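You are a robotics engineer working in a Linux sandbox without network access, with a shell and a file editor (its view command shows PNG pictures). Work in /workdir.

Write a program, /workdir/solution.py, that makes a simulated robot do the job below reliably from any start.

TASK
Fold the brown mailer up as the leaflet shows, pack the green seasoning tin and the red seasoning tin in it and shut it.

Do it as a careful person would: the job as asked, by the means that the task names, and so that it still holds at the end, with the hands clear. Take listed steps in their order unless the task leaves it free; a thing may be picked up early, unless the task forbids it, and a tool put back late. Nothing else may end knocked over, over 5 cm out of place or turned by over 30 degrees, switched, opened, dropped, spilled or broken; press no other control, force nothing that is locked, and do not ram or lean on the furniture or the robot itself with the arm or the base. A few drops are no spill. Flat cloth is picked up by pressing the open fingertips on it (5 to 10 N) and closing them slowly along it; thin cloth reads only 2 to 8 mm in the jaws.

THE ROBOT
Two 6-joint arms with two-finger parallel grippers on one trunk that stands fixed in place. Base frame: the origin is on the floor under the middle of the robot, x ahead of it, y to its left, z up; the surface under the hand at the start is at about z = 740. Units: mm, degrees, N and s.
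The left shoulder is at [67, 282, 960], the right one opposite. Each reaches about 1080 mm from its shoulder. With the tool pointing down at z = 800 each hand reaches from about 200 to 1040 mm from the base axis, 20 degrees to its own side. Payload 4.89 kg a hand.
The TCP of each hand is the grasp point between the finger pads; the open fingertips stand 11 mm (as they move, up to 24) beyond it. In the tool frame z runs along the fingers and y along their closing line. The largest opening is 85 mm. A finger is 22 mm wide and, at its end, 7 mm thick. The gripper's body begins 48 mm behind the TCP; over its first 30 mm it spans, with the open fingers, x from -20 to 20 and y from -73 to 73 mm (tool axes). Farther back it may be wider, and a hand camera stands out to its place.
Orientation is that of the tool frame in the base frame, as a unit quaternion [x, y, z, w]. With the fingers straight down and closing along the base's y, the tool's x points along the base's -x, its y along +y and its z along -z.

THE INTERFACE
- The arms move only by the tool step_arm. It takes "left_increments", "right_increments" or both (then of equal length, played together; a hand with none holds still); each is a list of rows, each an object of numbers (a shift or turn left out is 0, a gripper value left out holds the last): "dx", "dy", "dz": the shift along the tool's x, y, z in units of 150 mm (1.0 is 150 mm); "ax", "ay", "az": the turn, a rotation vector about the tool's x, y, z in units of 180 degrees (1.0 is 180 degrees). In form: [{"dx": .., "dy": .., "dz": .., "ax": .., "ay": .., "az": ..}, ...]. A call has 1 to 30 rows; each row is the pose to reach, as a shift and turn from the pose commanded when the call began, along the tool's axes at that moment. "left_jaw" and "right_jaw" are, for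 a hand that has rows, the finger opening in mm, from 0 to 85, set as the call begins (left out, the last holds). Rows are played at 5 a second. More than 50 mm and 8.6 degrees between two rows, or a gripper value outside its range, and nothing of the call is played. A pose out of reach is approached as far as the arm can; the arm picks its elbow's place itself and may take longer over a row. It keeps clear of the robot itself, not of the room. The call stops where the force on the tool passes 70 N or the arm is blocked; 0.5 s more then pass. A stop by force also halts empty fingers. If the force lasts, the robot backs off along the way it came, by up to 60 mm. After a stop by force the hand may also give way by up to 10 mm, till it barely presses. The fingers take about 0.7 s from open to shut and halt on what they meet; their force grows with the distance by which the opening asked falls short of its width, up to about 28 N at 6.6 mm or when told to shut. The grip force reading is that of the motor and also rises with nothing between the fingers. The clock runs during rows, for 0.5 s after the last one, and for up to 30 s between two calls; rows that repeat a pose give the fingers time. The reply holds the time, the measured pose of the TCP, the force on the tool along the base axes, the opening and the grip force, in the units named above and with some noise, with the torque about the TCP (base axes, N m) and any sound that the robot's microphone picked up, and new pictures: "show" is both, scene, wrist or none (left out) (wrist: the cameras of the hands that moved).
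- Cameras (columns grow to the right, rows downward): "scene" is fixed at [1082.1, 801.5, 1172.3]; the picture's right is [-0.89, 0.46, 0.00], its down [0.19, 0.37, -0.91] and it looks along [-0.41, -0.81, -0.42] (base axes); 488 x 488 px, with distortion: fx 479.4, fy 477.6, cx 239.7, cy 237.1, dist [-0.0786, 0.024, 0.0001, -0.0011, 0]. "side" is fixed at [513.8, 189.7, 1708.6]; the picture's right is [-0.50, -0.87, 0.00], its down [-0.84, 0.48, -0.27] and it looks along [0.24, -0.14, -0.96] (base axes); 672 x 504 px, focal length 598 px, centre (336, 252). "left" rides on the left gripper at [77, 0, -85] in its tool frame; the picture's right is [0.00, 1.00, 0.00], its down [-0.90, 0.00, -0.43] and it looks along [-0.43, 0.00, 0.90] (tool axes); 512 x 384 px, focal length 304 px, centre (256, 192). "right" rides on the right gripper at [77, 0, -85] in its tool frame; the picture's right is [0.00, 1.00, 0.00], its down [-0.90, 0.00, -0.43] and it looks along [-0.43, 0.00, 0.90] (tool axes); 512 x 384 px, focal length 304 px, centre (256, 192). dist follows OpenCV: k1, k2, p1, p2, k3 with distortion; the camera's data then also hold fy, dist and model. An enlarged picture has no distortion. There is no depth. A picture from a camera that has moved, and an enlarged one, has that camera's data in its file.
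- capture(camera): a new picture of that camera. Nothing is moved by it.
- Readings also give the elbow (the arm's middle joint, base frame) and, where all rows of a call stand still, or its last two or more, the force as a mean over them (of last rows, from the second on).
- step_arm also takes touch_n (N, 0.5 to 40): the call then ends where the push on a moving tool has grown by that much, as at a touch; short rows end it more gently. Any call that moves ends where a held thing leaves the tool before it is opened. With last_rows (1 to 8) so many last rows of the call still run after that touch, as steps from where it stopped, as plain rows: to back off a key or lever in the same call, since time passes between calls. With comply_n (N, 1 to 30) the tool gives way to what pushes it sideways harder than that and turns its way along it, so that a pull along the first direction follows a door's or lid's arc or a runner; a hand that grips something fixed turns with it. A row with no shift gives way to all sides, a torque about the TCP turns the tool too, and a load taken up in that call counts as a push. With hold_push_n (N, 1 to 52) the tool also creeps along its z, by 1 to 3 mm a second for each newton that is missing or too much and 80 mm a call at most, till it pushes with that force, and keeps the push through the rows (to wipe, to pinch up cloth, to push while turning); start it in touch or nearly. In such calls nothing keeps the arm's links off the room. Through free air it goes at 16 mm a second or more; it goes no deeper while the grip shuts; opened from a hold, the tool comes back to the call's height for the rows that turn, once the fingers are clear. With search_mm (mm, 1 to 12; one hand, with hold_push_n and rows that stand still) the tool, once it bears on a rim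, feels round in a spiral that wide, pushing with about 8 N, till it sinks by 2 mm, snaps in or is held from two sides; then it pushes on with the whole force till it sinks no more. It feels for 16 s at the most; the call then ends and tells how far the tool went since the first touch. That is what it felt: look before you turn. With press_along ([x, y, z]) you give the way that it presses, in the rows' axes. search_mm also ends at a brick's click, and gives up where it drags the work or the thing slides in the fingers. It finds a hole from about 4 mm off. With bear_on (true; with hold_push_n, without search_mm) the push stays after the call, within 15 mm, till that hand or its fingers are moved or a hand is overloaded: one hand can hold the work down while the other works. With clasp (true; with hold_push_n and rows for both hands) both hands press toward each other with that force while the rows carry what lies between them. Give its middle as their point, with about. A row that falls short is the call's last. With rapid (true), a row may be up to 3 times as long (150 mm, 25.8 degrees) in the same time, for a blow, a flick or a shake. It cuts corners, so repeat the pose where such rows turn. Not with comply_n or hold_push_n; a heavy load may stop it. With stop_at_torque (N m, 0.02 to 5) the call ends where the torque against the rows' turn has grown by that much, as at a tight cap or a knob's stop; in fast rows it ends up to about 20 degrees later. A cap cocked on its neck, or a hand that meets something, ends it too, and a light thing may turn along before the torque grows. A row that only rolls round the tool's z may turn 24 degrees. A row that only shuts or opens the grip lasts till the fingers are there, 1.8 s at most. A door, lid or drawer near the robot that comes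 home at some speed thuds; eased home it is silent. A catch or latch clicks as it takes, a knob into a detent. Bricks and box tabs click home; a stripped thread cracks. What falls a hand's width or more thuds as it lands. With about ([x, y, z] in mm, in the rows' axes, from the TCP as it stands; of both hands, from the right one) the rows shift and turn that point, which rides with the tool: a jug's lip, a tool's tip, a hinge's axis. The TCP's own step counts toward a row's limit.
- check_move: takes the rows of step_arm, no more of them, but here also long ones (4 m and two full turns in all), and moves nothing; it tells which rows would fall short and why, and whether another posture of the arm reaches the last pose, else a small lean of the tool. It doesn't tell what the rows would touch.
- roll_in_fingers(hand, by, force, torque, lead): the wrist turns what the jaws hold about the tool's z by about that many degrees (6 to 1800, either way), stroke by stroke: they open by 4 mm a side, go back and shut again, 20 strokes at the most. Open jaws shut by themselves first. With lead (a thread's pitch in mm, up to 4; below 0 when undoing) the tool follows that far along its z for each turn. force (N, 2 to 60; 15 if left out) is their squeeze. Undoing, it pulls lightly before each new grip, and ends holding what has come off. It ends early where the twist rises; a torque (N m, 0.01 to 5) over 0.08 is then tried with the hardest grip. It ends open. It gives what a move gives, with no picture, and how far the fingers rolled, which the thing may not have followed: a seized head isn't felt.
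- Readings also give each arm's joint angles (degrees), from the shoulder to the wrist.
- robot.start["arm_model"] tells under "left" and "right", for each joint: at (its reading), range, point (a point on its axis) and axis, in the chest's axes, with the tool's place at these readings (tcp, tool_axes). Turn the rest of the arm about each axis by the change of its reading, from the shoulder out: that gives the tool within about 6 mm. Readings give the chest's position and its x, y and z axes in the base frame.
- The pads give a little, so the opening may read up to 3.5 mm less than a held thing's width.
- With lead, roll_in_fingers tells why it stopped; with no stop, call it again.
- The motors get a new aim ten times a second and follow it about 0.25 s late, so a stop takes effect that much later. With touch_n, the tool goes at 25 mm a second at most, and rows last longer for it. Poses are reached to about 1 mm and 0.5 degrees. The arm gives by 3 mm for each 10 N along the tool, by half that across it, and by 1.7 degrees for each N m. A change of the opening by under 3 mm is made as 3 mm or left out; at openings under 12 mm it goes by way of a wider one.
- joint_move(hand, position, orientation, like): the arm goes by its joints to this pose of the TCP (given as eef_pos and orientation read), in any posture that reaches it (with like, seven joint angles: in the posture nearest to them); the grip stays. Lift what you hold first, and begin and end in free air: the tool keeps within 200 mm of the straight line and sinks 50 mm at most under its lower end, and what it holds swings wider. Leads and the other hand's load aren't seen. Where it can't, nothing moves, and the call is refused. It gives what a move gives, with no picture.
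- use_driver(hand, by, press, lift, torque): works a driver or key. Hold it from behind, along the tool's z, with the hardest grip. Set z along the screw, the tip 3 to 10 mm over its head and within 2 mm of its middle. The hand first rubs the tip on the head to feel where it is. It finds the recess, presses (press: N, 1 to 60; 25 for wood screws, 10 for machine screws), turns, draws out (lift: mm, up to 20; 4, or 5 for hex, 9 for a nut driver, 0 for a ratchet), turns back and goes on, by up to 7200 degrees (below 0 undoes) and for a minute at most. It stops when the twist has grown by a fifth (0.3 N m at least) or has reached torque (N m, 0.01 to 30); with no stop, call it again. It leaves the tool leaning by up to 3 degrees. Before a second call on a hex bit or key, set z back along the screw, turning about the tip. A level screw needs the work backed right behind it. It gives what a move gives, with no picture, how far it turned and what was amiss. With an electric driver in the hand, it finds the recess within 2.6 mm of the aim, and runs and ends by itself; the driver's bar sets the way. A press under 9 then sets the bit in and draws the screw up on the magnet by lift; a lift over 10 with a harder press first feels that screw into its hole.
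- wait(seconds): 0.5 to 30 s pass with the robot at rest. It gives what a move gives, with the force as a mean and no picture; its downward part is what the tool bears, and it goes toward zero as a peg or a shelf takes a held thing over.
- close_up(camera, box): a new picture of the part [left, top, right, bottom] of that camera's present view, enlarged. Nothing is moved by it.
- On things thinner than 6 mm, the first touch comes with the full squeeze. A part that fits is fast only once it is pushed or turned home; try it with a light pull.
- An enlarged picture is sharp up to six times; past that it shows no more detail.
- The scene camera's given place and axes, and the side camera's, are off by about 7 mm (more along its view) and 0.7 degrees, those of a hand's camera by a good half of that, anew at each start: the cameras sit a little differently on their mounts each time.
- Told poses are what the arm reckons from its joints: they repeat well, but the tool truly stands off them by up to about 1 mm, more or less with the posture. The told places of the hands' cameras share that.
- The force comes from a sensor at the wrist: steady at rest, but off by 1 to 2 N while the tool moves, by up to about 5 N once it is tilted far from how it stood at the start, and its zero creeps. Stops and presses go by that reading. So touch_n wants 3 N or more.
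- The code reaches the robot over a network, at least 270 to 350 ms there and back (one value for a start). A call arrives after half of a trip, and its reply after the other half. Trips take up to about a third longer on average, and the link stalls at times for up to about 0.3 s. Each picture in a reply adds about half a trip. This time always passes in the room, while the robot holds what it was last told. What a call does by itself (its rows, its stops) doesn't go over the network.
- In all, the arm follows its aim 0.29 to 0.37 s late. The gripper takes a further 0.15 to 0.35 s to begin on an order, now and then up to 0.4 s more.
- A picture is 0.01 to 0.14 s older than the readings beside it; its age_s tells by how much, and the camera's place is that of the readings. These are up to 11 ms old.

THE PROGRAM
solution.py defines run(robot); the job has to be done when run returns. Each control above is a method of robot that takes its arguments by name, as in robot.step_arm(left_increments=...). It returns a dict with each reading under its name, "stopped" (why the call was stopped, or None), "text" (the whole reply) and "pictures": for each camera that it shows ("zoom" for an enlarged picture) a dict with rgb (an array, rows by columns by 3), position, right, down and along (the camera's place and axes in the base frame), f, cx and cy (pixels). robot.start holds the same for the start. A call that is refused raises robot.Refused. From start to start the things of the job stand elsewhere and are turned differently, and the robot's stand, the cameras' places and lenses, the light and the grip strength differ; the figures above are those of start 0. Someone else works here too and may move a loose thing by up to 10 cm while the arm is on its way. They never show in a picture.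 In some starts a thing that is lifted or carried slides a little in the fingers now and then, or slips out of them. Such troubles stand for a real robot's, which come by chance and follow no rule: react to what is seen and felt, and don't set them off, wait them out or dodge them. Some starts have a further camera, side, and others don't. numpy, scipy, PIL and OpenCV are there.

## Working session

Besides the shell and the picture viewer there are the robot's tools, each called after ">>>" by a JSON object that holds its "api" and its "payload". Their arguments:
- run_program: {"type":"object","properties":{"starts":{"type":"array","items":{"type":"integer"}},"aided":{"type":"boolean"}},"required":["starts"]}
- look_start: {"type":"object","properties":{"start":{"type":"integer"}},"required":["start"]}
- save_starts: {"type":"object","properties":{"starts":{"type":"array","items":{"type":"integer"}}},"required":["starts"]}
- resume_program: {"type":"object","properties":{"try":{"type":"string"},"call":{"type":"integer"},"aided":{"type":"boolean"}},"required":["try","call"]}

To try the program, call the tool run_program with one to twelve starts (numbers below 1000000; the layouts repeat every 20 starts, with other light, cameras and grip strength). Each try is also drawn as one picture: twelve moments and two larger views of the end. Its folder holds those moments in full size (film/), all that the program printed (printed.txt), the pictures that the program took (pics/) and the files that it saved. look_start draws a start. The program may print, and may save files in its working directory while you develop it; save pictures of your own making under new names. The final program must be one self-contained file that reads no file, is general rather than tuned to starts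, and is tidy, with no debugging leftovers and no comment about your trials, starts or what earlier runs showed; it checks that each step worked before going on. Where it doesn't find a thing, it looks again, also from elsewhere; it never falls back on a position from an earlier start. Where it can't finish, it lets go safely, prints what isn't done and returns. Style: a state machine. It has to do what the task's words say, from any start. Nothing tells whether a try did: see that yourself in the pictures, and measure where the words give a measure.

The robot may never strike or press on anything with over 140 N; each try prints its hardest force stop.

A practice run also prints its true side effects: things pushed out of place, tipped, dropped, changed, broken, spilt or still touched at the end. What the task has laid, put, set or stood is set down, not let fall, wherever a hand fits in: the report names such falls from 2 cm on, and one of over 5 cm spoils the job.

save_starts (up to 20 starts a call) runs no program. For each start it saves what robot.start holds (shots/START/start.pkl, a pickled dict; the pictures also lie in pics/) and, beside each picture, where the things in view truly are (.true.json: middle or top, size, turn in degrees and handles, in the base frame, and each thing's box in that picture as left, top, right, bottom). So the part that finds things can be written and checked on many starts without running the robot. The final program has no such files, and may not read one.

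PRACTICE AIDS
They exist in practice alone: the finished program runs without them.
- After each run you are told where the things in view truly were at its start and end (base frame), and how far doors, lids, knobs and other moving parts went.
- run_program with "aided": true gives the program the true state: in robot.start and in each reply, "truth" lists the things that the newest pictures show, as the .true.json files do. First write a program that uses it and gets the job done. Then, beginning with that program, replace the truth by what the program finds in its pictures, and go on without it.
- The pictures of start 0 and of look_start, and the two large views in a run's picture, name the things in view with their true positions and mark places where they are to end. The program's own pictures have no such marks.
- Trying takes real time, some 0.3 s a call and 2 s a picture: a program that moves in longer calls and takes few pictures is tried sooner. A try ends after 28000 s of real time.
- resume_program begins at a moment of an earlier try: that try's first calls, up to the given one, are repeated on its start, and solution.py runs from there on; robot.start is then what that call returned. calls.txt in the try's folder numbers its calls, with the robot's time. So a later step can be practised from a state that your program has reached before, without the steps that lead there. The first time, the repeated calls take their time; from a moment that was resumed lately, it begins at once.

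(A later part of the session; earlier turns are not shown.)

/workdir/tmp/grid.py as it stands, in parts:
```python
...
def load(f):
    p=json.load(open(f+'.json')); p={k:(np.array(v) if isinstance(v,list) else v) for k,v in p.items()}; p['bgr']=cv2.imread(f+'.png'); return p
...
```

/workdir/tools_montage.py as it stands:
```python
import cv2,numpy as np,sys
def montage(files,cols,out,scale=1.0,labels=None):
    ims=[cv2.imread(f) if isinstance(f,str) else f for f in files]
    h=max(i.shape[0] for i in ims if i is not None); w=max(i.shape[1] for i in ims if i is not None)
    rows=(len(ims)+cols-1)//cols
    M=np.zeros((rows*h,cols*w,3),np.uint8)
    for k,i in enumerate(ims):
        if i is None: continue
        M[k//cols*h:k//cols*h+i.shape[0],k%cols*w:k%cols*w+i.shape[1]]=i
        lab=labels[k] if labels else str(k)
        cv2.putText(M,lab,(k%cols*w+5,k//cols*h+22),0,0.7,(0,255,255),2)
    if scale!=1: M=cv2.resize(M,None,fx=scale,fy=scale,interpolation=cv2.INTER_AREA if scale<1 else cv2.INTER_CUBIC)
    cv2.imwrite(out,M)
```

```bash
cd /workdir && cat dev/p2.py dev/p3.py dev/p4.py dev/p5.py
```

```text
def retreat(b,h,far=120):
    b.quiet=True; b.go(h,[shift(0,0,4)@b.cmd[h],shift(0,0,15)@b.cmd[h]@shift(0,0,-far)]); b.quiet=False
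def wall_hold(b,h,B):
    s=1 if h==R else -1
    P=B@tool((152*s,0,3),(-s*sin(55),0,-cos(55)),Y*s,70,x=-11)
    b.fly(h,shift(0,0,8)@P,jaw=70,up=800); touch(b,h); bear(b,h,32)
def firsts(b,h):
    o=other(h); s=1 if o==R else -1; B=b.box()
    b.fly(h,side_face(B,(0,-130,120),Y,20),up=850,jaw=20)
    floor_hold(b,o,B,45*s,25,50,1,up=850); B=b.box()
    lift(b,h,B,vec(35*s,-54,1.5),-Y,63,20,42,16,up=800)
    retreat(b,o,150); b.fly(h,side_face(B,(0,280,120),-Y,20),up=900)
    floor_hold(b,o,B,35*s,160,50,-1,up=800); B=b.box()
    lift(b,h,B,vec(20*s,221.5,1.5),Y,56,20,42,16,up=800); retreat(b,o,100)
def overfold(b,h,at,low,name):
    for k,(peak,n) in enumerate(((163,2),(163,2),(163,2))):
        b.go(h,[at(t) for t in list(np.linspace(low+10,peak,8))+[peak]*n],step=12); b.say('over',h)
        b.quiet=True; b.go(h,[at(t) for t in np.linspace(150,low,7)]+[at(low,12)],step=12); b.quiet=False; b.cap('side'); b.say('free')
        if ang(b,name)>88: break
def back(b,h):
    o=other(h); s=1 if o==R else -1; wall_hold(b,o,b.box()); B=b.box(); x=30*s
    at=lambda y,z,lean: side_face(B,(x,y,z),-Y,20,-1,lean)
    st=lambda t,r,lean: at(54+r*cos(t),1.5+r*sin(t),lean)
    b.go(h,[at(284,22,0),at(281,10,20)])
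    b.go(h,[at(273,10,20),at(270,14,25),at(265,20,30)]+[st(t,205,30) for t in (8,12,16,20)],step=5)
    b.go(h,[st(t,200,30) for t in (25,35,45)]+[st(t,196,min(30,125-t) if t<125 else 0) for t in range(55,141,10)],step=20); b.say('135',h)
    b.go(h,[st(t,196,min(30,125-t) if t<125 else 0) for t in range(125,54,-10)],step=25); b.cap('side'); b.say('off',h)
    w=lambda t,d=0: side_face(B,corner(vec(x,54,1.5),Y,50,t)+Y*d,-Y,20,-1,np.clip((135-t)*0.75,0,50))
    b.go(h,[w(62,90),w(62,8)])
    overfold(b,h,w,72,'back wall')
    b.go(h,[w(72,70),shift(0,0,150)@w(72,90)])
def front2(b,h):
    o=other(h); s=1 if o==R else -1; B=b.box(); x=30*s
    at=lambda y,z,lean: side_face(B,(x,-y,z),Y,20,-1,lean)
    b.fly(h,at(126,20,0),up=980)
    b.go(h,[at(122,8,15)]); b.go(h,[at(112,9,18),at(107,14,22),at(98,22,25),at(88,32,25)],step=5); b.say('in',h)
    w=lambda t,d=0: side_face(B,corner(vec(x,-54,1.5),-Y,50,t)-Y*d,Y,20,-1,np.clip((115-t)*0.5,10,25))
    b.go(h,[w(50),w(60),w(72)]); overfold(b,h,w,72,'front wall'); b.by(h,Z*80)
def walls_up(b,h,side):
    B=b.box()
    f=lambda y: side_face(B,(55*side,y,40),Y,0,-1,15)
    b.go(h,[shift(0,0,60)@f(-85),f(-85)]); b.go(h,[f(-52),f(-52),f(-70),f(-80)],step=8); b.by(h,Z*70); b.say('front',h)
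    up=vec(side*cos(35)*sin(45),sin(35)*sin(45),cos(45)); f=lambda y: B@tool((78*side,y,35),-up,np.cross(up,Z))
    b.go(h,[shift(B[:3,:3]@vec(side*90,-50,40))@f(95),shift(B[:3,:3]@vec(side*80,0,20))@f(95),f(90)]); b.go(h,[f(63),f(63)],step=8); b.say('back',h); b.go(h,[f(85)],step=8)
    b.by(h,B[:3,:3]@vec(side*90,10,30)); b.cap('side'); b.say('walls',h)
def roll(b,h,side):
    B=b.box()
    b.go(h,[astride(B,side,90,104,20)],step=10,jaw=20); b.say('twist',h)
    b.go(h,[astride(B,side,68,95,20)],step=10)
    b.go(h,[astride(B,side,62,88,50)],step=10,jaw=50); b.say('open',h)
    for x,z,w in ((55,78,50),(54,66,50),(58,54,44),(64,42,36),(72,32,26)):
        b.go(h,[astride(B,side,x,z,w)]*2,step=6,jaw=w); b.say('%d %d'%(x,z),h)
        if b.F(h)[2]>25: return
    r=b.go(h,[astride(B,side,90,28,0)]*7,step=6,jaw=0); b.say('shut',h); print(b.last[h+'_grip_width'],b.last[h+'_grasp_force'])
    b.jaw(h,40); b.quiet=True; b.by(h,Z*100); b.quiet=False; b.cap('side'); b.say('free'); b.zoom('side',B[:3,3]+Z*30,100)
EARS={1:((-35,42,-45,17),(-15,42,-45,17),(5,42,-38,17),(30,40,-20,17),(60,37,5,19),(90,33,30,23),(120,28,50,27),(145,25,68,29),(160,25,72,29)),
      -1:((-35,30,-80,17),(-15,30,-80,17),(5,30,-70,17),(30,30,-50,17),(60,28,-25,19),(90,25,0,23),(120,23,15,28),(145,22,20,30),(163,22,22,30))}
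def ear_way(side,end,wall=83): return [ear_pose(side,end,wall,phi,tilt,yaw,36 if phi<70 else 33,r)[0] for phi,tilt,yaw,r in EARS[end]]
def ears(b,h,side):
    B=b.box(); way=[B@P for P in ear_way(side,1)]
    b.go(h,[shift(B[:3,:3]@vec(side*70,-110,90))@way[0],shift(B[:3,:3]@vec(side*70,10,50))@way[0],way[0]],jaw=0)
    b.go(h,way[1:]+way[-1:],step=12,ang=7); b.say('ear',h)
    b.go(h,way[-2:5:-1]+[shift(B[:3,:3]@vec(side*15,0,60))@way[6]],step=15,ang=8)
    way=[B@P for P in ear_way(side,-1)]
    b.go(h,[shift(0,0,80)@way[3],shift(0,0,70)@way[0],way[0]])
    b.go(h,way[1:]+way[-1:],step=12,ang=7); b.say('ear',h)
    b.go(h,way[-2:5:-1]+[shift(B[:3,:3]@vec(side*15,0,60))@way[6]],step=15); b.cap('side'); b.say('ears',h)
def chain_up(b,h,side,w=20):
    B=b.box(); o=X*side
    lift(b,h,B,vec(160*side,0,1.5),o,63.5,w,50,12,cam=-1,up=850); B=b.box()
    at=lambda x,z,lean=0: side_face(B,(x*side,0,z),-o,w,-1,lean)
    b.go(h,[at(231,20),at(229,4)])
    b.go(h,[at(213,5)]+[at(93.3+122*cos(t),122*sin(t)-26) for t in (18,22,27,33)],step=5); b.say('33',h)
    b.go(h,[at(93.3+122*cos(t),122*sin(t)-26) for t in (40,50,60,70,80)],step=12); b.say('80',h)
def chain_up(b,h,side,w=20):
    B=b.box(); o=X*side
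    lift(b,h,B,vec(160*side,0,1.5),o,63.5,w,60,12,cam=-1,up=850); B=b.box()
    at=lambda x,z,lean=0: side_face(B,(x*side,0,z),-o,w,-1,lean)
    b.go(h,[at(231,20,10),at(228,7.5,15)])
    b.go(h,[at(215,7.5,15)]+[at(93.3+120*cos(t)-7,120*sin(t)-24,18) for t in (18,22,27,33)],step=5); b.say('33',h)
    b.go(h,[at(93.3+120*cos(t)-7,120*sin(t)-24,18) for t in (40,50,60,70,78)],step=12); b.say('78',h)
def straddle(B,side,lead,w,tilt,lean=8):
    """lead: (x,z) of the leading pad's tip"""
    along=unit(vec(-side*sin(tilt),sin(lean)*cos(tilt),-cos(tilt)*cos(lean))); c=unit(np.cross(along,-Y))
    return B@tool(vec(side*lead[0],0,lead[1])+c*np.sign(c[0])*side*w/2,along,c,w)
def roll(b,h,side):
    B=b.box(); S=lambda *a: straddle(B,side,*a)
    b.go(h,[S((104,96),20,25)],step=10,jaw=20); b.say('twist',h)
    b.go(h,[S((80,92),20,30)],step=10)
    b.go(h,[S((66,90),60,30)]*2,step=10,jaw=60); b.say('open',h)
    for x,z,w,t in ((43,80,60,30),(40,68,60,22),(46,52,50,12),(58,38,37,5),(72,30,23,0)):
        b.go(h,[S((x,z),w,t)]*2,step=6,ang=4,jaw=w); b.say('%d %d'%(x,z),h)
        if b.F(h)[2]>25: return
    r=b.go(h,[S((90,28),0,0)]*7,step=6,jaw=0); b.say('shut',h); print(b.last[h+'_grip_width'],b.last[h+'_grasp_force'])
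    b.jaw(h,40); b.quiet=True; b.by(h,Z*100); b.quiet=False; b.cap('side'); b.say('free'); b.zoom('side',B[:3,3]+Z*30,100)
def overfold(b,h,at,low,name):
    peak=156
    b.go(h,[at(t) for t in list(np.linspace(low+10,peak,8))+[peak]*2],step=12); b.wait(14); b.say('held',h)
    b.quiet=True; b.go(h,[at(t) for t in np.linspace(150,low,7)]+[at(low,12)],step=12); b.quiet=False; b.cap('side'); b.say('free')
EARS={1:((-48,42,-45,17),(-25,42,-45,17),(5,42,-38,17),(30,40,-20,17),(60,37,5,19),(90,33,30,23),(120,28,50,27),(145,25,68,29),(162,25,72,29)),
      -1:((-48,30,-80,17),(-25,30,-80,17),(5,30,-70,17),(30,30,-50,17),(60,28,-25,19),(90,25,0,23),(120,23,15,28),(145,22,20,30),(165,22,22,30))}
def ears(b,h,side,wall=88):
    B=b.box(); way=[B@P for P in ear_way(side,1,wall)]
    b.go(h,[shift(B[:3,:3]@vec(side*70,-110,90))@way[0],shift(B[:3,:3]@vec(side*70,10,50))@way[0],way[0]],jaw=0)
    b.go(h,way[1:]+way[-1:],step=12,ang=7); b.wait(12); b.say('ear',h)
    b.go(h,way[-2:5:-1]+[shift(B[:3,:3]@vec(side*15,0,60))@way[6]],step=15,ang=8)
    way=[B@P for P in ear_way(side,-1,wall)]
    b.go(h,[shift(0,0,80)@way[3],shift(0,0,70)@way[0],way[0]])
    b.go(h,way[1:]+way[-1:],step=12,ang=7); b.wait(12); b.say('ear',h)
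    b.go(h,way[-2:5:-1]+[shift(B[:3,:3]@vec(side*15,0,60))@way[6]],step=15); b.cap('side'); b.say('ears',h)
def hold_in(b,h,B,point,tilt,force=35,far=150):
    s=1 if h==R else -1
    along=vec(-s*sin(tilt),0,-cos(tilt)); closing=np.cross(along,-Y)
    P=B@tool(point,along,closing,0,y=-6.5*np.sign(closing[2])); Q=shift(0,0,10)@P
    b.fly(h,Q@shift(0,0,-far),up=850,jaw=0); b.go(h,Q); touch(b,h,16); bear(b,h,force)
def tab(b,side):
    A=tr(b); p=place(panel_poses(A)['inner',side],(side*227.2,0,1.5))
    return '%.1f %.1f %.1f tab x %.1f z %.1f'%(A['outer',side],A['top',side],A['inner',side],abs(p[0]),p[2])
def seat(b,h,side):
    B=b.box(); S=lambda *a: straddle(B,side,*a); D=B[:3,0]*side
    b.go(h,[S((74,27),40,-3)]*3,jaw=40); print('a',tab(b,side))
    A=b.cmd[h]; push(b,h,[shift(0,0,z)@A for z in np.linspace(0,12,14)],7,D); print('up',tab(b,side),rel(b,h,B),B[:3,:3].T@b.F(h))
    A=b.cmd[h]; push(b,h,[shift(0,0,-z)@A for z in np.linspace(0,12,14)],5,D); print('down',tab(b,side),rel(b,h,B),B[:3,:3].T@b.F(h))
    b.by(h,-D*10,step=1.5); print('off',tab(b,side)); b.by(h,Z*55)
    b.go(h,[S((81,78),0,0,6)],jaw=0); b.jaw(h,0); touch(b,h,14); push(b,h,[b.cmd[h]]*15,30,-Z); print('press',tab(b,side))
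    b.by(h,Z*60); b.cap('side'); b.say('free')
def seat(b,h,side):
    B=b.box(); S=lambda *a: straddle(B,side,*a); D=B[:3,0]*side
    for k in range(3):
        b.go(h,[S((89,26),0,0)]*4,jaw=0); print('shut',tab(b,side),b.last[h+'_grip_width'])
        b.go(h,[S((89,36),0,0)]*3,step=1.5); print('up',tab(b,side),b.last[h+'_grip_width'],B[:3,:3].T@b.F(h))
        if b.last[h+'_grip_width']<11: break
        b.go(h,[S((76,34),24,0)]*2,jaw=24); b.go(h,[S((76,26),24,0)])
    b.go(h,[S((85.5,36),18,0)]*4,jaw=18); print('open',tab(b,side),B[:3,:3].T@b.F(h))
    A=b.cmd[h]; push(b,h,[shift(0,0,-z)@A for z in [0]*4+list(np.linspace(0,10,14))],5,D); print('down',tab(b,side),rel(b,h,B),B[:3,:3].T@b.F(h))
    b.go(h,[S((79,28),22,0)]*3,jaw=22); print('off',tab(b,side)); b.by(h,Z*55)
    b.go(h,[S((81,78),0,0,6)],jaw=0); b.jaw(h,0); touch(b,h,14); push(b,h,[b.cmd[h]]*15,30,-Z); print('press',tab(b,side))
    b.by(h,Z*60); b.cap('side'); b.say('free')
def sp(side,x,z,y=0,tilt=0,lean=0,twist=90,w=0):
    """leading fingertip edge (twist 0) or leading pad tip (twist 90) at (x,y,z)"""
    P=turn(X,lean)@turn(Y,side*tilt)@turn(Z,-side*twist)@tool((0,0,0),-Z,-side*Y,w)
    tip=place(P,(-11*cos(twist),side*w/2*sin(twist),tip_reach(w)))
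    return shift(vec(side*x,y,z)-tip)@P
def raise_way(side,w=20):
    out=[sp(side,228,7.5,0,15,0,0,w),sp(side,215,7.5,0,15,0,0,w)]
    for t in (18,22,27,33,40,50,60,70,78):
        k=np.clip((t-22)/38,0,1); out.append(sp(side,86.3+120*cos(t),120*sin(t)-24,-14*k,18,12*k,0,w))
    return out
ROLL=((104,96,-12,25,14,20),(80,92,-10,30,16,20),(66,90,-8,30,18,60),(43,80,-4,30,20,60),(40,68,0,22,24,60),(46,52,6,12,28,50),(58,36,14,3,34,37),(67,24,18,0,36,28))
def chain_up(b,h,side,w=20):
    B=b.box(); o=X*side
    lift(b,h,B,vec(160*side,0,1.5),o,63.5,w,60,12,cam=-1,up=850); B=b.box(); way=[B@P for P in raise_way(side)]
    b.go(h,[shift(0,0,12)@way[0],way[0]]); b.go(h,way[1:6],step=5); b.say('33',h); b.go(h,way[6:],step=12); b.say('78',h)
def roll(b,h,side):
    B=b.box()
    for x,z,y,t,l,w in ROLL:
        b.go(h,[B@sp(side,x,z,y,t,l,90,w)]*2,step=8,ang=7,jaw=w); print(x,z,tab(b,side),B[:3,:3].T@b.F(h))
    b.go(h,[B@sp(side,91,24,18,0,36)]*6,jaw=0); b.say('shut',h); print(tab(b,side),b.last[h+'_grip_width'])
    push(b,h,[b.cmd[h]]*16,45,-Z); print('push',tab(b,side),B[:3,:3].T@b.F(h),place(inverse(B)@b.meas(h),(11,0,24)))
    b.jaw(h,25); print('open',tab(b,side),B[:3,:3].T@b.F(h),place(inverse(B)@b.meas(h),(11,0,24)))
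    b.go(h,b.cmd[h]@shift(0,0,-110)); b.cap('side'); b.say('free')
def carry(b,h,side,G):
    B=b.box(); P=sp(side,80,24,18,0,36,90,20)
    b.fly(h,B@P@shift(0,0,-90),jaw=20,up=860); b.go(h,B@P,step=15); b.go(h,[B@sp(side,90,24,18,0,36)]*6,jaw=0); print(b.last[h+'_grip_width'],B[:3,:3].T@b.F(h))
    A=b.cmd[h]; T=inverse(b.box())@A
    b.go(h,[shift(0,0,2)@g@T for g in between(b.box(),G,15,4)]); push(b,h,[b.cmd[h]]*10,35,-Z,bear_on=True); b.cap('side'); b.say('moved',h)
    print((b.meas(h)@inverse(T))[:3,3])
def pusher(T,spot,side,tilt,az):
    """closed fingers on a panel's outer face; az from the side toward the front"""
    n=-T[:3,2]; p=place(T,spot); up=vec(side*cos(az)*sin(tilt),-sin(az)*sin(tilt),cos(tilt))
    P=tool(p,-up,np.cross(up,Z))
    c=np.array([(x,y,24.2) for x in (-11,11) for y in (-6.5,6.5)]+[(x,y,12) for x in (-11,11) for y in (-13,13)])
    return shift(n*-((place(P,c)-p)@n).min())@P
BOXED={'front':90,'back':90,**{(n,s):90 for n in ('front ear','back ear','outer','top','inner') for s in (-1,1)}}
WING=((-25,45,-28),(0,45,-25),(30,45,-8),(60,45,12),(90,42,35),(120,40,52),(150,40,62),(178,40,68))
def wing_way(side,lid=0,rho=33,h=50):
    return [pusher(panel_poses({**BOXED,'lid':lid,('wing',side):phi})['wing',side],(side*(82.3+rho),117+h,0),side,t,az) for phi,t,az in WING]
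def tuck_grip(lid,tuck,cam,w=3,gap=22,x=0):
    T=panel_poses({**BOXED,'lid':lid,'tuck':tuck})['tuck']
    return T@tool((x,221.5+gap,1.5),-Y,Z*cam,w)
def vee(lid,tuck,b,lean,cam,x=0):
    """rear fingertip on the lid b from the crease, front fingertip on the tuck; pose, opening"""
    T=panel_poses({**BOXED,'lid':lid,'tuck':tuck}); p=place(T['lid'],(x,221.5-b,0)); along=vec(0,sin(lean),-cos(lean)); c=np.cross(along,X)
    c=c*-np.sign(c[1]); n=-T['tuck'][:3,2]; q=place(T['tuck'],(x,221.5,0)); w=(q-p)@n/(c@n)
    a=(p+c*w-q)@T['tuck'][:3,1]
    return p,along,c,w,a
def grip_wall(b,h,side):
    B=b.box(); P=sp(side,80,24,18,0,36,90,20)
    b.fly(h,B@P@shift(0,0,-90),jaw=20,up=860); b.go(h,B@P,step=15); b.go(h,[B@sp(side,90,24,18,0,36)]*6,jaw=0); print('w',b.last[h+'_grip_width'])
    push(b,h,[b.cmd[h]]*10,35,-Z,bear_on=True)
def let_wall(b,h,side):
    b.quiet=True; b.jaw(h,22); b.go(h,b.cmd[h]@shift(0,0,-110)); b.quiet=False
def top_press(b,h,side):
    B=b.box(); b.fly(h,B@sp(side,90,80,-5,0,20,90,0),jaw=0,up=860); touch(b,h,16); push(b,h,[b.cmd[h]]*15,30,-Z); print('press',tab(b,side)); b.by(h,Z*40)
def wing(b,h,side):
    B=b.box(); way=[B@P for P in wing_way(side)]; off=lambda x,y,z: shift(B[:3,:3]@vec(side*x,y,z))
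    b.fly(h,off(60,-90,20)@way[0],jaw=0,up=900); b.go(h,[off(55,0,10)@way[0],way[0]])
    b.go(h,way[1:]+way[-1:],step=12,ang=7); b.wait(12); b.say('wing',h)
    b.go(h,way[-2:3:-1]+[off(15,-50,30)@way[4]],step=15); b.cap('side'); b.say('free')
TUCK=((-15,50),(-30,80),(-40,105),(-45,120),(-48,132))
def tuck(b,h,cam):
    B=b.box(); A=tr(b); l,t=A['lid'],20; P=B@tuck_grip(l,t,cam,30)
    b.fly(h,P@shift(0,0,-60),jaw=40,up=1000); b.go(h,P,step=15); b.go(h,[B@tuck_grip(l,t,cam)]*6,jaw=0); print('w',b.last[h+'_grip_width'])
    for a in TUCK:
        b.go(h,[B@tuck_grip(*a,cam)],step=12,ang=5); b.say(str(a),h)
    b.wait(12); b.cap('side'); b.say('held',h)
    b.go(h,[B@tuck_grip(*a,cam) for a in ((-40,110),(-25,80))],step=12,ang=5); b.say('back',h)
    b.jaw(h,40); b.go(h,b.cmd[h]@shift(0,0,-70)); b.cap('side'); b.say('free')
def tin_grip(lean=15,w=54,above=5):
    """tool pose in the tin's frame (origin under its middle, y along its length); camera toward -y"""
    along=vec(0,sin(lean),-cos(lean))
    return tool((0,3,above+11*sin(lean)),along,np.cross(along,-Y),w)
def tin_rest(side,z=0,tilt=14,x=37,y=0):
    return shift(side*x,y,3+z+27*sin(tilt))@turn(Y,-side*tilt)
def pack(b,h,tin,side):
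    B=b.box(); G=tin_grip(); options=[shift(tin['centre'][0],tin['centre'][1],747)@turn(Z,tin['yaw']+a) for a in (90,-90)]
    T=max(options,key=lambda T: b.arm[h].solve(T@G)[1][0]-abs(wrap(np.degrees(np.arctan2(T[1,0],T[0,0]))+95)))
    b.fly(h,shift(0,0,60)@T@G,jaw=76,up=900); b.go(h,T@G,step=15); b.jaw(h,40,6); print('w',b.last[h+'_grip_width'],b.last[h+'_grasp_force'])
    b.by(h,Z*60,step=15); b.wait(1); print('load',b.F(h))
    b.fly(h,B@shift(0,-60,85)@G,up=880); b.go(h,[B@shift(0,0,80)@G,B@shift(0,0,30)@G,B@tin_rest(side,8,y=2)@G,B@tin_rest(side,6,y=5.5)@G],step=12,ang=5)
    touch(b,h,12); print('down',place(inverse(B)@b.meas(h)@inverse(G),(0,0,0)),B[:3,:3].T@b.F(h))
    b.jaw(h,61,5); A=b.cmd[h]@shift(0,0,-30); b.go(h,[A,B@shift(0,-20,50)@G,B@shift(0,-70,100)@G],step=15); b.cap('side'); b.say('packed')
    for t in b.fresh:
        if t['name']=='seasoning tin': print(place(inverse(b.box()),t['centre']),t['yaw'],t['tilt'])
def edge_hold(b,h,side,tilt=28,w=50,y=-5):
    B=b.box(); along=vec(-side*sin(tilt),0,-cos(tilt)); P=B@tool((side*94.8,y,66),along,np.cross(along,X*side),w,x=-3)
    b.fly(h,shift(0,0,12)@P,jaw=w,up=880); touch(b,h,20); bear(b,h,30)
def lid_push(lid,b,lean,w,cam,x=0):
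    p=place(panel_poses({**BOXED,'lid':lid})['lid'],(x,221.5-b,0)); along=vec(0,sin(lean),-cos(lean)); c=-vec(0,cos(lean),sin(lean))
    return tool(p+c*w/2,along,np.cross(along,X*cam),w)
SHUT1=((-24,18,-20,85),(0,20,-15,85),(20,22,-15,85),(40,22,-15,85))
SHUT2=((40,22,-15,44),(44,24,0,44),(46,30,12,44),(48,38,18,44),(58,38,22,44),(66,37,24,44))
def shut(b,h,cam):
    B=b.box(); at=lambda *a: B@lid_push(*a,cam,x=20*cam)
    P=shift(B[:3,1]*6)@at(*SHUT1[0]); b.fly(h,P@shift(0,0,-70),jaw=85,up=1020); b.go(h,P,step=15)
    b.go(h,[at(*a) for a in SHUT1[1:]],step=12); b.say('40',h)
    for a in SHUT2: b.go(h,[at(*a)]*2,step=8,ang=5,jaw=a[3]); b.say(str(a),h)
    b.zoom('side',B[:3,3]+Z*50,100)
    b.go(h,[at(68,30,15,70)]*2,jaw=70); b.say('open',h)
    for a in (75,82,87,90,92): b.go(h,[at(a,22,0,70)]*2,step=5); b.say(str(a),h)
    b.wait(12); b.say('held',h); b.by(h,Z*100,step=10); b.cap('side'); b.say('free')
```

```bash
cd /workdir && cat dev/a_geom.py dev/col.py dev/off.py; for i in 26 27 28 29 30 31 32 33 34 35 36 37 38 39 40 41 42 43 44; do echo "## e$i"; cat dev/e$i.py; done
```

```text
import time

import cv2
import numpy as np
from scipy.spatial.transform import Rotation

X, Y, Z = np.eye(3)
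HANDS = ("left", "right")


def vec(*values):
    return np.array(values, float)


def unit(v):
    return np.asarray(v, float) / np.linalg.norm(v)


def sin(degrees):
    return np.sin(np.radians(degrees))


def cos(degrees):
    return np.cos(np.radians(degrees))


def wrap(degrees):
    return (degrees + 180.0) % 360.0 - 180.0


def other(hand):
    return "right" if hand == "left" else "left"


def shift(*offset):
    """A pose (4 x 4) that only shifts."""
    pose = np.eye(4)
    pose[:3, 3] = offset if len(offset) == 3 else offset[0]
    return pose


def turn(axis, degrees, point=(0.0, 0.0, 0.0)):
    """A pose that turns about an axis through a point."""
    x, y, z = unit(axis)
    cross = np.array([[0, -z, y], [z, 0, -x], [-y, x, 0]])
    pose = np.eye(4)
    pose[:3, :3] += sin(degrees) * cross + (1 - cos(degrees)) * cross @ cross
    pose[:3, 3] = np.asarray(point, float) - pose[:3, :3] @ point
    return pose


def place(pose, points):
    return np.asarray(points, float) @ pose[:3, :3].T + pose[:3, 3]


def inverse(pose):
    back = np.eye(4)
    back[:3, :3] = pose[:3, :3].T
    back[:3, 3] = -pose[:3, :3].T @ pose[:3, 3]
    return back


def between(a, b, step, angle):
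    """Poses that lead evenly from a to b (without a), at most step mm and angle degrees apart."""
    spin = Rotation.from_matrix(a[:3, :3].T @ b[:3, :3]).as_rotvec()
    span = b[:3, 3] - a[:3, 3]
    count = int(np.ceil(max(np.linalg.norm(span) / step, np.degrees(np.linalg.norm(spin)) / angle, 0.5)))
    poses = []
    for part in np.arange(1, count + 1) / count:
        pose = shift(a[:3, 3] + span * part)
        pose[:3, :3] = a[:3, :3] @ Rotation.from_rotvec(spin * part).as_matrix()
        poses.append(pose)
    return poses


def tip_reach(opening):
    """How far the fingertips stand beyond the TCP at this opening."""
    return 24.2 - 57.0 * (0.9949 - np.sqrt(1 - (opening / 114.0 - 0.101) ** 2))


def tool(point, along, closing, opening=0.0, x=0.0, y=0.0):
    """The TCP pose that puts the spot (x, y) of the fingertips' plane at a point."""
    along = unit(along)
    closing = unit(np.asarray(closing, float) - along * np.dot(closing, along))
    pose = np.eye(4)
    pose[:3, :3] = np.column_stack([np.cross(closing, along), closing, along])
    pose[:3, 3] = np.asarray(point, float) - pose[:3, :3] @ vec(x, y, tip_reach(opening))
    return pose


def hull_points(poly, xs, step=4):
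    """surface points of a prism: polygon (y,s), x range"""
    poly=np.array(poly,float); pts=[]
    X_=np.linspace(*xs,max(2,int((xs[1]-xs[0])/step)+1))
    for a,b in zip(poly,np.roll(poly,-1,0)):
        for t in np.linspace(0,1,max(2,int(np.linalg.norm(b-a)/step)+1)):
            pts+=[(x,*(a+(b-a)*t)) for x in X_]
    c=poly.astype(np.float32)
    for y in np.arange(poly[:,0].min(),poly[:,0].max(),step):
        for s in np.arange(poly[:,1].min(),poly[:,1].max(),step):
            if cv2.pointPolygonTest(c,(float(y),float(s)),False)>0: pts+=[(xs[0],y,s),(xs[1],y,s)]
    return np.array(pts)
_G={}
def gripper(w):
    w=round(w)
    if w not in _G:
        t=24.2-tip_reach(w); h=w/2; parts={}
        both=lambda p: np.vstack([p,p*[1,-1,1]])
        parts['finger']=both(hull_points([(h,t),(h+6.5,t),(h+6.5,t+6),(h+13,t+12),(h+13,t+42),(h,t+42)],(-11,11),2.5))
        parts['link']=both(np.vstack([hull_points([(h+13,t+40),(h+28,t+45),(61+12*w/85,84),(38,122),(10,122),(10,72)],(-13,13)),hull_points([(h+3,t+42),(h+20,t+45),(25,80),(5,80)],(-19,19))]))
        parts['palm']=hull_points([(-38,72),(38,72),(38,122),(-38,122)],(-22,22),6)
        parts['body']=np.array([(42*cos(a),42*sin(a),s) for a in range(0,360,10) for s in range(110,320,7)])
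        parts['box']=hull_points([(-25,105),(25,105),(25,142),(-25,142)],(-52,-28),6)
        parts['cam']=hull_points([(-25,103),(25,103),(25,137),(-25,137)],(40,97),6)
        _G[w]={k:np.c_[p[:,:2],24.2-p[:,2]] for k,p in parts.items()}
    return _G[w]
def poly_dist(poly,p):
    a=np.array(poly,float); b=np.roll(a,-1,0); d=b-a
    t=np.clip(((p[:,None]-a)*d).sum(2)/(d*d).sum(1),0,1)
    dist=np.linalg.norm(p[:,None]-a-t[...,None]*d,axis=2).min(1)
    cr=((a[:,1]>p[:,None,1])!=(b[:,1]>p[:,None,1]))&(p[:,None,0]<a[:,0]+(p[:,None,1]-a[:,1])*d[:,0]/np.where(d[:,1]==0,1e-9,d[:,1]))
    return np.where(cr.sum(1)%2==1,0,dist)
def clear(P,w,angles,below=12):
    """clearances (part, panel): mm, for a tool pose in the mailer frame"""
    out={}; T=panel_poses(angles)
    for k,p in gripper(w).items():
        q=place(P,p)
        if q[:,2].min()<below: out[k,'table']=q[:,2].min()
        for n,t in T.items():
            l=place(inverse(t),q); l=l[abs(l[:,2]-1.5)<below+2]
            if len(l):
                d=(np.hypot(poly_dist(PANELS[n][3],l[:,:2]),l[:,2]-1.5)-1.5).min()
                if d<below: out[k,n]=d
    return out
def show(c): return ' '.join('%s/%s=%.0f'%(k,n if isinstance(n,str) else n[0]+'+-'[n[1]<0],d) for (k,n),d in sorted(c.items(),key=lambda i:i[1]))
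def apart(P,w,Q,v):
    from scipy.spatial import cKDTree
    a=place(P,np.vstack(list(gripper(w).values()))); b=place(Q,np.vstack(list(gripper(v).values())))
    return cKDTree(a).query(b[::2])[0].min()
import pickle
for f in ('a_geom','b_arm','c_mailer','col'): exec(open('/workdir/dev/'+f+'.py').read())
START=pickle.load(open('/workdir/shots/0/start.pkl','rb'))
np.set_printoptions(precision=1, suppress=True, linewidth=200)
ARM={h:Arm(START,h) for h in HANDS}
## e26
def run(robot):
    b=Bot(robot); b.cap('side')
    slide(b,L,shift(545,-120,740)@turn(Z,-135)); b.by(L,Z*100+Y*150+X*100)
    firsts(b,R); back(b,R); front2(b,R); b.zoom('side',b.box()[:3,3]+Z*30,110)
## e27
def run(robot):
    b=Bot(robot); b.cap('side'); B=b.box()
    retreat(b,L,100); floor_hold(b,L,B,-45,0,38,-1,up=880)
    b.go(R,B@shift(150,0,130)@ear_pose(1,1,83,*EAR[0])[0]@np.eye(4)@shift(0,0,0) if 0 else B@shift(70,-100,100)@ear_pose(1,1,83,*EAR[0])[0])
    ears(b,R,1); walls_up(b,R,1); chain_up(b,R,1); roll(b,R,1)
## e28
def run(robot):
    b=Bot(robot); b.cap('side')
    ears(b,R,1); walls_up(b,R,1); chain_up(b,R,1); roll(b,R,1)
## e29
def run(robot):
    b=Bot(robot); b.cap('side')
    chain_up(b,R,1); roll(b,R,1)
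## e30
def run(robot):
    b=Bot(robot); b.cap('side'); B=b.box()
    for k in range(4):
        r=b.by(R,-Z*3,step=1); b.say('down',R); print(b.last['right_grip_width'], rel(b,R,B))
    b.jaw(R,40); b.quiet=True; b.by(R,Z*100); b.quiet=False; b.cap('side'); b.say('free'); b.zoom('side',B[:3,3]+Z*30,100)
## e31
def run(robot):
    b=Bot(robot); b.cap('side'); B=b.box(); h=R; x=-30; b.say('begin')
    w=lambda t,d=0: side_face(B,corner(vec(x,-54,1.5),-Y,50,t)-Y*d,Y,20,-1,np.clip((115-t)*0.5,10,25))
    b.go(h,[w(72,12)])
    for peak,t in ((158,12),(158,0),(172,0),(172,12)):
        b.go(h,[w(t) for t in list(np.linspace(82,peak,8))+[peak]*2],step=12); b.say('over',h)
        if t: b.wait(t); b.say('held',h)
        b.quiet=True; b.go(h,[w(t) for t in np.linspace(150,72,7)]+[w(72,12)],step=12); b.quiet=False; b.cap('side'); b.say('free')
## e32
def run(robot):
    b=Bot(robot); b.cap('side')
    slide(b,L,shift(545,-120,740)@turn(Z,-135)); b.by(L,Z*100+Y*150+X*100)
    firsts(b,R); back(b,R); front2(b,R); B=b.box()
    retreat(b,L,100); floor_hold(b,L,B,-45,0,38,-1,up=880)
    b.go(R,B@shift(70,-100,100)@ear_pose(1,1,83,*EAR[0])[0])
    ears(b,R,1); walls_up(b,R,1); chain_up(b,R,1); roll(b,R,1)
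## e33
def run(robot):
    b=Bot(robot); b.cap('side'); B=b.box()
    retreat(b,L,100); hold_in(b,L,B,(-45,-12,3),38); b.say('hold')
    b.go(R,B@shift(70,-100,100)@ear_pose(1,1,83,*EAR[0])[0])
    ears(b,R,1); walls_up(b,R,1); chain_up(b,R,1); roll(b,R,1)
## e34
def run(robot):
    b=Bot(robot); b.cap('side'); B=b.box(); h=R; S=lambda *a: straddle(B,1,*a)
    r=b.go(h,[S((90,28),0,0)]*3,step=6,jaw=0); b.say('shut',h); print(b.last[h+'_grip_width'])
    for k in range(4):
        r=b.wait(0.5); b.say('w',h); print(b.last[h+'_grip_width'],[k for k in r if k not in robot.start],[l for l in r['text'].split('\n') if not l.startswith(('left_','right_','chest','clock'))])
    b.by(h,-Z*8,step=1); b.say('down',h); b.wait(8); b.say('down',h)
    b.jaw(h,40); b.by(h,Z*60); b.say('free')
    b.go(h,[S((86,76),0,0)],jaw=0); b.jaw(h,0); touch(b,h,14); b.say('touch',h); push(b,h,[b.cmd[h]]*15,30,-Z); b.say('press',h); b.wait(10); b.say('press',h)
    b.by(h,Z*60); b.cap('side'); b.say('free')
## e35
def run(robot):
    b=Bot(robot); b.cap('side'); B=b.box(); h=R; S=lambda *a: straddle(B,1,*a)
    print(tab(b,1))
    b.go(h,[S((72,70),40,-5),S((72,27),40,-5)],step=10)
    for x in np.arange(81,91,1.2):
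        b.go(h,[S((x,27),40,-5)]*2); print('%.1f'%x,tab(b,1),B[:3,:3].T@b.F(h))
    b.go(h,[S((72,27),40,-5)],step=2); print(tab(b,1)); b.by(h,Z*70); b.cap('side'); print(tab(b,1)); b.say('free')
    b.zoom('side',place(B,(85,0,10)),56)
## e36
def run(robot):
    b=Bot(robot); b.cap('side'); B=b.box(); h=R; S=lambda *a: straddle(B,1,*a)
    P=B@tool((88,-8,76),vec(0,sin(6),-cos(6)),Y,0)@turn(Z,0)
    P=S((83,78),0,0,6)
    b.go(h,[P],jaw=0); b.jaw(h,0); touch(b,h,14); print(tab(b,1),rel(b,h,B))
    for k in range(8):
        b.go(h,[shift(0,0,-3.5)@b.cmd[h]]*3,step=2); print(tab(b,1),B[:3,:3].T@b.F(h),rel(b,h,B))
        if b.F(h)[2]>58: break
    b.wait(5); print(tab(b,1))
    b.by(h,Z*25,step=2); print(tab(b,1)); b.by(h,Z*50); b.cap('side'); print(tab(b,1)); b.say('free')
## e37
def run(robot):
    b=Bot(robot); b.cap('side'); seat(b,R,1)
## e38
def run(robot):
    b=Bot(robot); b.cap('side'); h=R; side=1; B=b.box(); S=lambda *a: straddle(B,side,*a)
    for z in (32,28,24,20,17):
        b.go(h,[S((89,z),0,0)]*4,step=1.5); print(z,tab(b,side),b.last[h+'_grip_width'],B[:3,:3].T@b.F(h),rel(b,h,B))
    b.wait(4); print(tab(b,side))
    b.go(h,[S((79,26),22,0)]*3,jaw=22); print('off',tab(b,side)); b.by(h,Z*55)
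    b.go(h,[S((81,78),0,0,6)],jaw=0); b.jaw(h,0); touch(b,h,14); push(b,h,[b.cmd[h]]*15,30,-Z); print('press',tab(b,side))
    b.by(h,Z*60); b.cap('side'); b.say('free')
## e39
def run(robot):
    b=Bot(robot); b.cap('side'); h=R; side=1; B=b.box(); S=lambda lead,w,lean=32,y=14: B@shift(0,y,0)@straddle(np.eye(4),side,lead,w,0,lean)
    b.go(h,[S((58,36),37)],step=6,ang=4); print(tab(b,1),B[:3,:3].T@b.F(h))
    b.go(h,[S((67,24),28)]*2,step=6,jaw=28); print(tab(b,1),B[:3,:3].T@b.F(h))
    b.go(h,[S((90,22),0)]*6,jaw=0); print('shut',tab(b,side),b.last[h+'_grip_width'],B[:3,:3].T@b.F(h))
    b.go(h,[S((90,30),0)]*3,step=1.5); print('up',tab(b,side),b.last[h+'_grip_width'],B[:3,:3].T@b.F(h))
    for k in range(4):
        push(b,h,[b.cmd[h]]*8,48,-Z); print('push',tab(b,side),b.last[h+'_grip_width'],B[:3,:3].T@b.F(h),place(inverse(B)@b.meas(h),(11,0,24)))
    b.jaw(h,25); print('open',tab(b,side),B[:3,:3].T@b.F(h),place(inverse(B)@b.meas(h),(11,0,24)))
    b.go(h,b.cmd[h]@shift(0,0,-90)); b.cap('side'); b.say('free'); print(tab(b,side))
## e40
def run(robot):
    b=Bot(robot); b.cap('side'); B=b.box()
    retreat(b,L,150); b.by(L,vec(0,150,60)); carry(b,R,1,shift(690,-90,740)@turn(Z,-95))
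    b.fly(L,b.box()@shift(-70,-110,90)@ear_way(-1,1,88)[0],up=900)
    ears(b,L,-1); chain_up(b,L,-1); roll(b,L,-1); b.jaw(R,25); b.go(R,b.cmd[R]@shift(0,0,-110)); b.cap('side'); b.zoom('side',b.box()[:3,3]+Z*30,100)
## e41
def run(robot):
    b=Bot(robot); b.cap('side')
    grip_wall(b,R,1); top_press(b,L,-1); wing(b,L,-1)
    grip_wall(b,L,-1); let_wall(b,R,1); wing(b,R,1); tuck(b,R,1)
    b.zoom('side',b.box()[:3,3]+Z*50,100)
## e42
def run(robot):
    b=Bot(robot); b.cap('side')
    tuck(b,R,1)
    b.zoom('side',b.box()[:3,3]+Z*50,100)
## e43
def run(robot):
    b=Bot(robot); b.cap('side'); let_wall(b,L,-1); b.by(L,vec(0,200,100))
    for c,side in (((693,-543),-1),((718,-640),1)):
        pack(b,R,{'centre':c,'yaw':-165},side)
    b.by(R,vec(0,-200,80)); b.zoom('side',b.box()[:3,3]+Z*30,100); b.say('look')
    edge_hold(b,L,-1); shut(b,R,1); retreat(b,L); b.by(R,vec(0,-200,80)); b.wait(5); b.zoom('side',b.box()[:3,3]+Z*50,100); b.say('end')
## e44
def run(robot):
    b=Bot(robot); b.cap('side'); h=R; side=-1
    def st(s): t=b.truth['brown mailer']; print(s,t['centre'],t['yaw'],b.F(h))
    st('0'); let_wall(b,L,-1); st('let'); b.by(L,vec(0,200,100)); st('away')
    B=b.box(); G=tin_grip(); T=shift(693,-543,747)@turn(Z,-75)
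    b.fly(h,shift(0,0,60)@T@G,jaw=76,up=900); b.go(h,T@G,step=15); b.jaw(h,40,6); b.by(h,Z*60,step=15)
    b.fly(h,B@shift(0,-60,85)@G,up=880); st('over')
    for k,P in enumerate([shift(0,0,80),shift(0,0,30),tin_rest(side,20,x=20),tin_rest(side,14,x=30),tin_rest(side,8,y=2),tin_rest(side,6,y=5.5)]):
        b.go(h,B@P@G,step=12,ang=5); st(k)
    touch(b,h,12); st('down'); b.zoom('side',B[:3,3]+Z*50,100); b.cap('right')
    b.jaw(h,61,5); st('open'); b.go(h,b.cmd[h]@shift(0,0,-30)); st('back'); b.go(h,B@shift(0,-20,50)@G,step=15); st('mid'); b.go(h,B@shift(0,-70,100)@G,step=15); st('out')
```

```bash
cd /workdir && cat dev/s1.py v.py tmp/ortho.py | head -80; ls runs | tail -25; ls shots | head -30; python3 - <<'P'
import pickle,numpy as np,cv2
S=pickle.load(open('runs/055_start3/survey.pkl','rb'))
S2=pickle.load(open('runs/056_start11/survey.pkl','rb'))
im=np.vstack([np.hstack([s['pic']['rgb'] for s in S[:3]]),np.hstack([s['pic']['rgb'] for s in S[3:]]),np.hstack([s['pic']['rgb'] for s in S2[:3]]),np.hstack([s['pic']['rgb'] for s in S2[3:]])])
cv2.imwrite('tmp/m.png',im[...,::-1]); print([s['hand'] for s in S], S[0]['pic'].keys())
P
```

```text
import pickle,time
def run(robot):
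    rig=Rig(robot); out=[]; t=time.time()
    for h in HANDS: rig.go_by(h,Z*max(5,1120-rig.aim[h][2,3]))
    for h in HANDS:
        s=rig.arms[h].side; rig.transfer(h,tool((430,s*330,1150),-Z,-X,85),[])
    for h in HANDS:
        s=rig.arms[h].side
        for yaw in (0,70*s,-70*s):
            rig.transfer(h,tool((430,s*330,1150),-Z,-vec(cos(yaw),sin(yaw),0),85),[])
            r=rig.call('capture',camera=h)
            out.append(dict(hand=h,pic=r['pictures'][h],truth=r.get('truth'),balls=[rig.balls(k) for k in HANDS],pose=rig.pose(h)))
    pickle.dump(out,open('survey.pkl','wb')); print(round(time.time()-t))
import sys,glob,os
from tools_montage import montage
run=sorted(glob.glob('runs/*'))[-1] if len(sys.argv)<2 or sys.argv[1]=='-' else sorted(glob.glob('runs/'+sys.argv[1]+'*'))[-1]
pat=sys.argv[2] if len(sys.argv)>2 else 'zoom'
cols=int(sys.argv[3]) if len(sys.argv)>3 else 4
sc=float(sys.argv[4]) if len(sys.argv)>4 else 0.7
f=sorted(glob.glob(run+'/pics/*'+pat+'*.png')+glob.glob(run+'/*'+pat+'*.png'))
if len(sys.argv)>5: f=eval('f['+sys.argv[5]+']')
if os.path.exists('tmp/m.png'): os.remove('tmp/m.png')
montage(f,min(cols,len(f)),'tmp/m.png',sc,[os.path.basename(x)[:-4] for x in f]); print(run,len(f))
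import pickle,numpy as np,cv2,sys,json,glob
sys.path.insert(0,'.')
from tools_montage import montage
def project(p,P):
    d=P-p['position']; x=d@p['right']; y=d@p['down']; z=d@p['along']
    ok=z>10; z=np.maximum(z,10); x=x/z;y=y/z
    if 'dist' in p:
        k1,k2,p1,p2,k3=p['dist']; r2=x*x+y*y; ok&=r2<1.5; g=1+k1*r2+k2*r2*r2+k3*r2**3
        x,y=x*g+2*p1*x*y+p2*(r2+2*x*x),y*g+p1*(r2+2*y*y)+2*p2*x*y
    return np.where(ok,p['f']*x+p['cx'],-1),np.where(ok,p.get('fy',p['f'])*y+p['cy'],-1)
if __name__=='__main__':
  ims=[]
  for s in range(20):
    d=pickle.load(open(f'shots/{s}/start.pkl','rb'))
    S=3.2
    X,Y=np.meshgrid(np.arange(1400,-100,-S),np.arange(1100,-700,-S),indexing='ij')
    P=np.stack([X,Y,np.full_like(X,741)],-1)
    out=np.zeros(X.shape+(3,),np.uint8)
    for c in ('scene','side'):
        p=d['pictures'][c]; u,v=project(p,P)
        im=cv2.remap(p['rgb'][:,:,::-1].copy(),u.astype('f'),v.astype('f'),cv2.INTER_LINEAR)
        m=(u>0)&(v>0)&(u<p['rgb'].shape[1]-1)&(v<p['rgb'].shape[0]-1); out[m]=im[m]
    px=lambda x,y:(int((1100-y)/S),int((1400-x)/S))
    for y,c in ((420,(255,0,0)),(-420,(0,0,255))):
        cv2.circle(out,px(60,y),5,c,-1); cv2.circle(out,px(60,y),int(900/S),c,1)
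    cv2.circle(out,px(0,0),5,(0,255,0),-1)
    ims.append(out)
  montage(ims[:12],4,'tmp/o1.png',0.88); montage(ims[12:],4,'tmp/o2.png',0.88,labels=[str(i) for i in range(12,20)])
050_start11
051_start11
052_start11
053_start11
054_start11
055_start3
056_start0
056_start1
056_start10
056_start11
056_start14
056_start17
056_start2
056_start5
056_start7
056_start9
057_start12
057_start13
057_start15
057_start16
057_start18
057_start19
057_start4
057_start6
057_start8
0
1
10
11
12
13
14
15
16
17
18
19
2
3
4
5
6
7
8
9
['left', 'left', 'left', 'right', 'right', 'right'] dict_keys(['position', 'right', 'down', 'along', 'f', 'cx', 'cy', 'age_s', 'rgb'])
```

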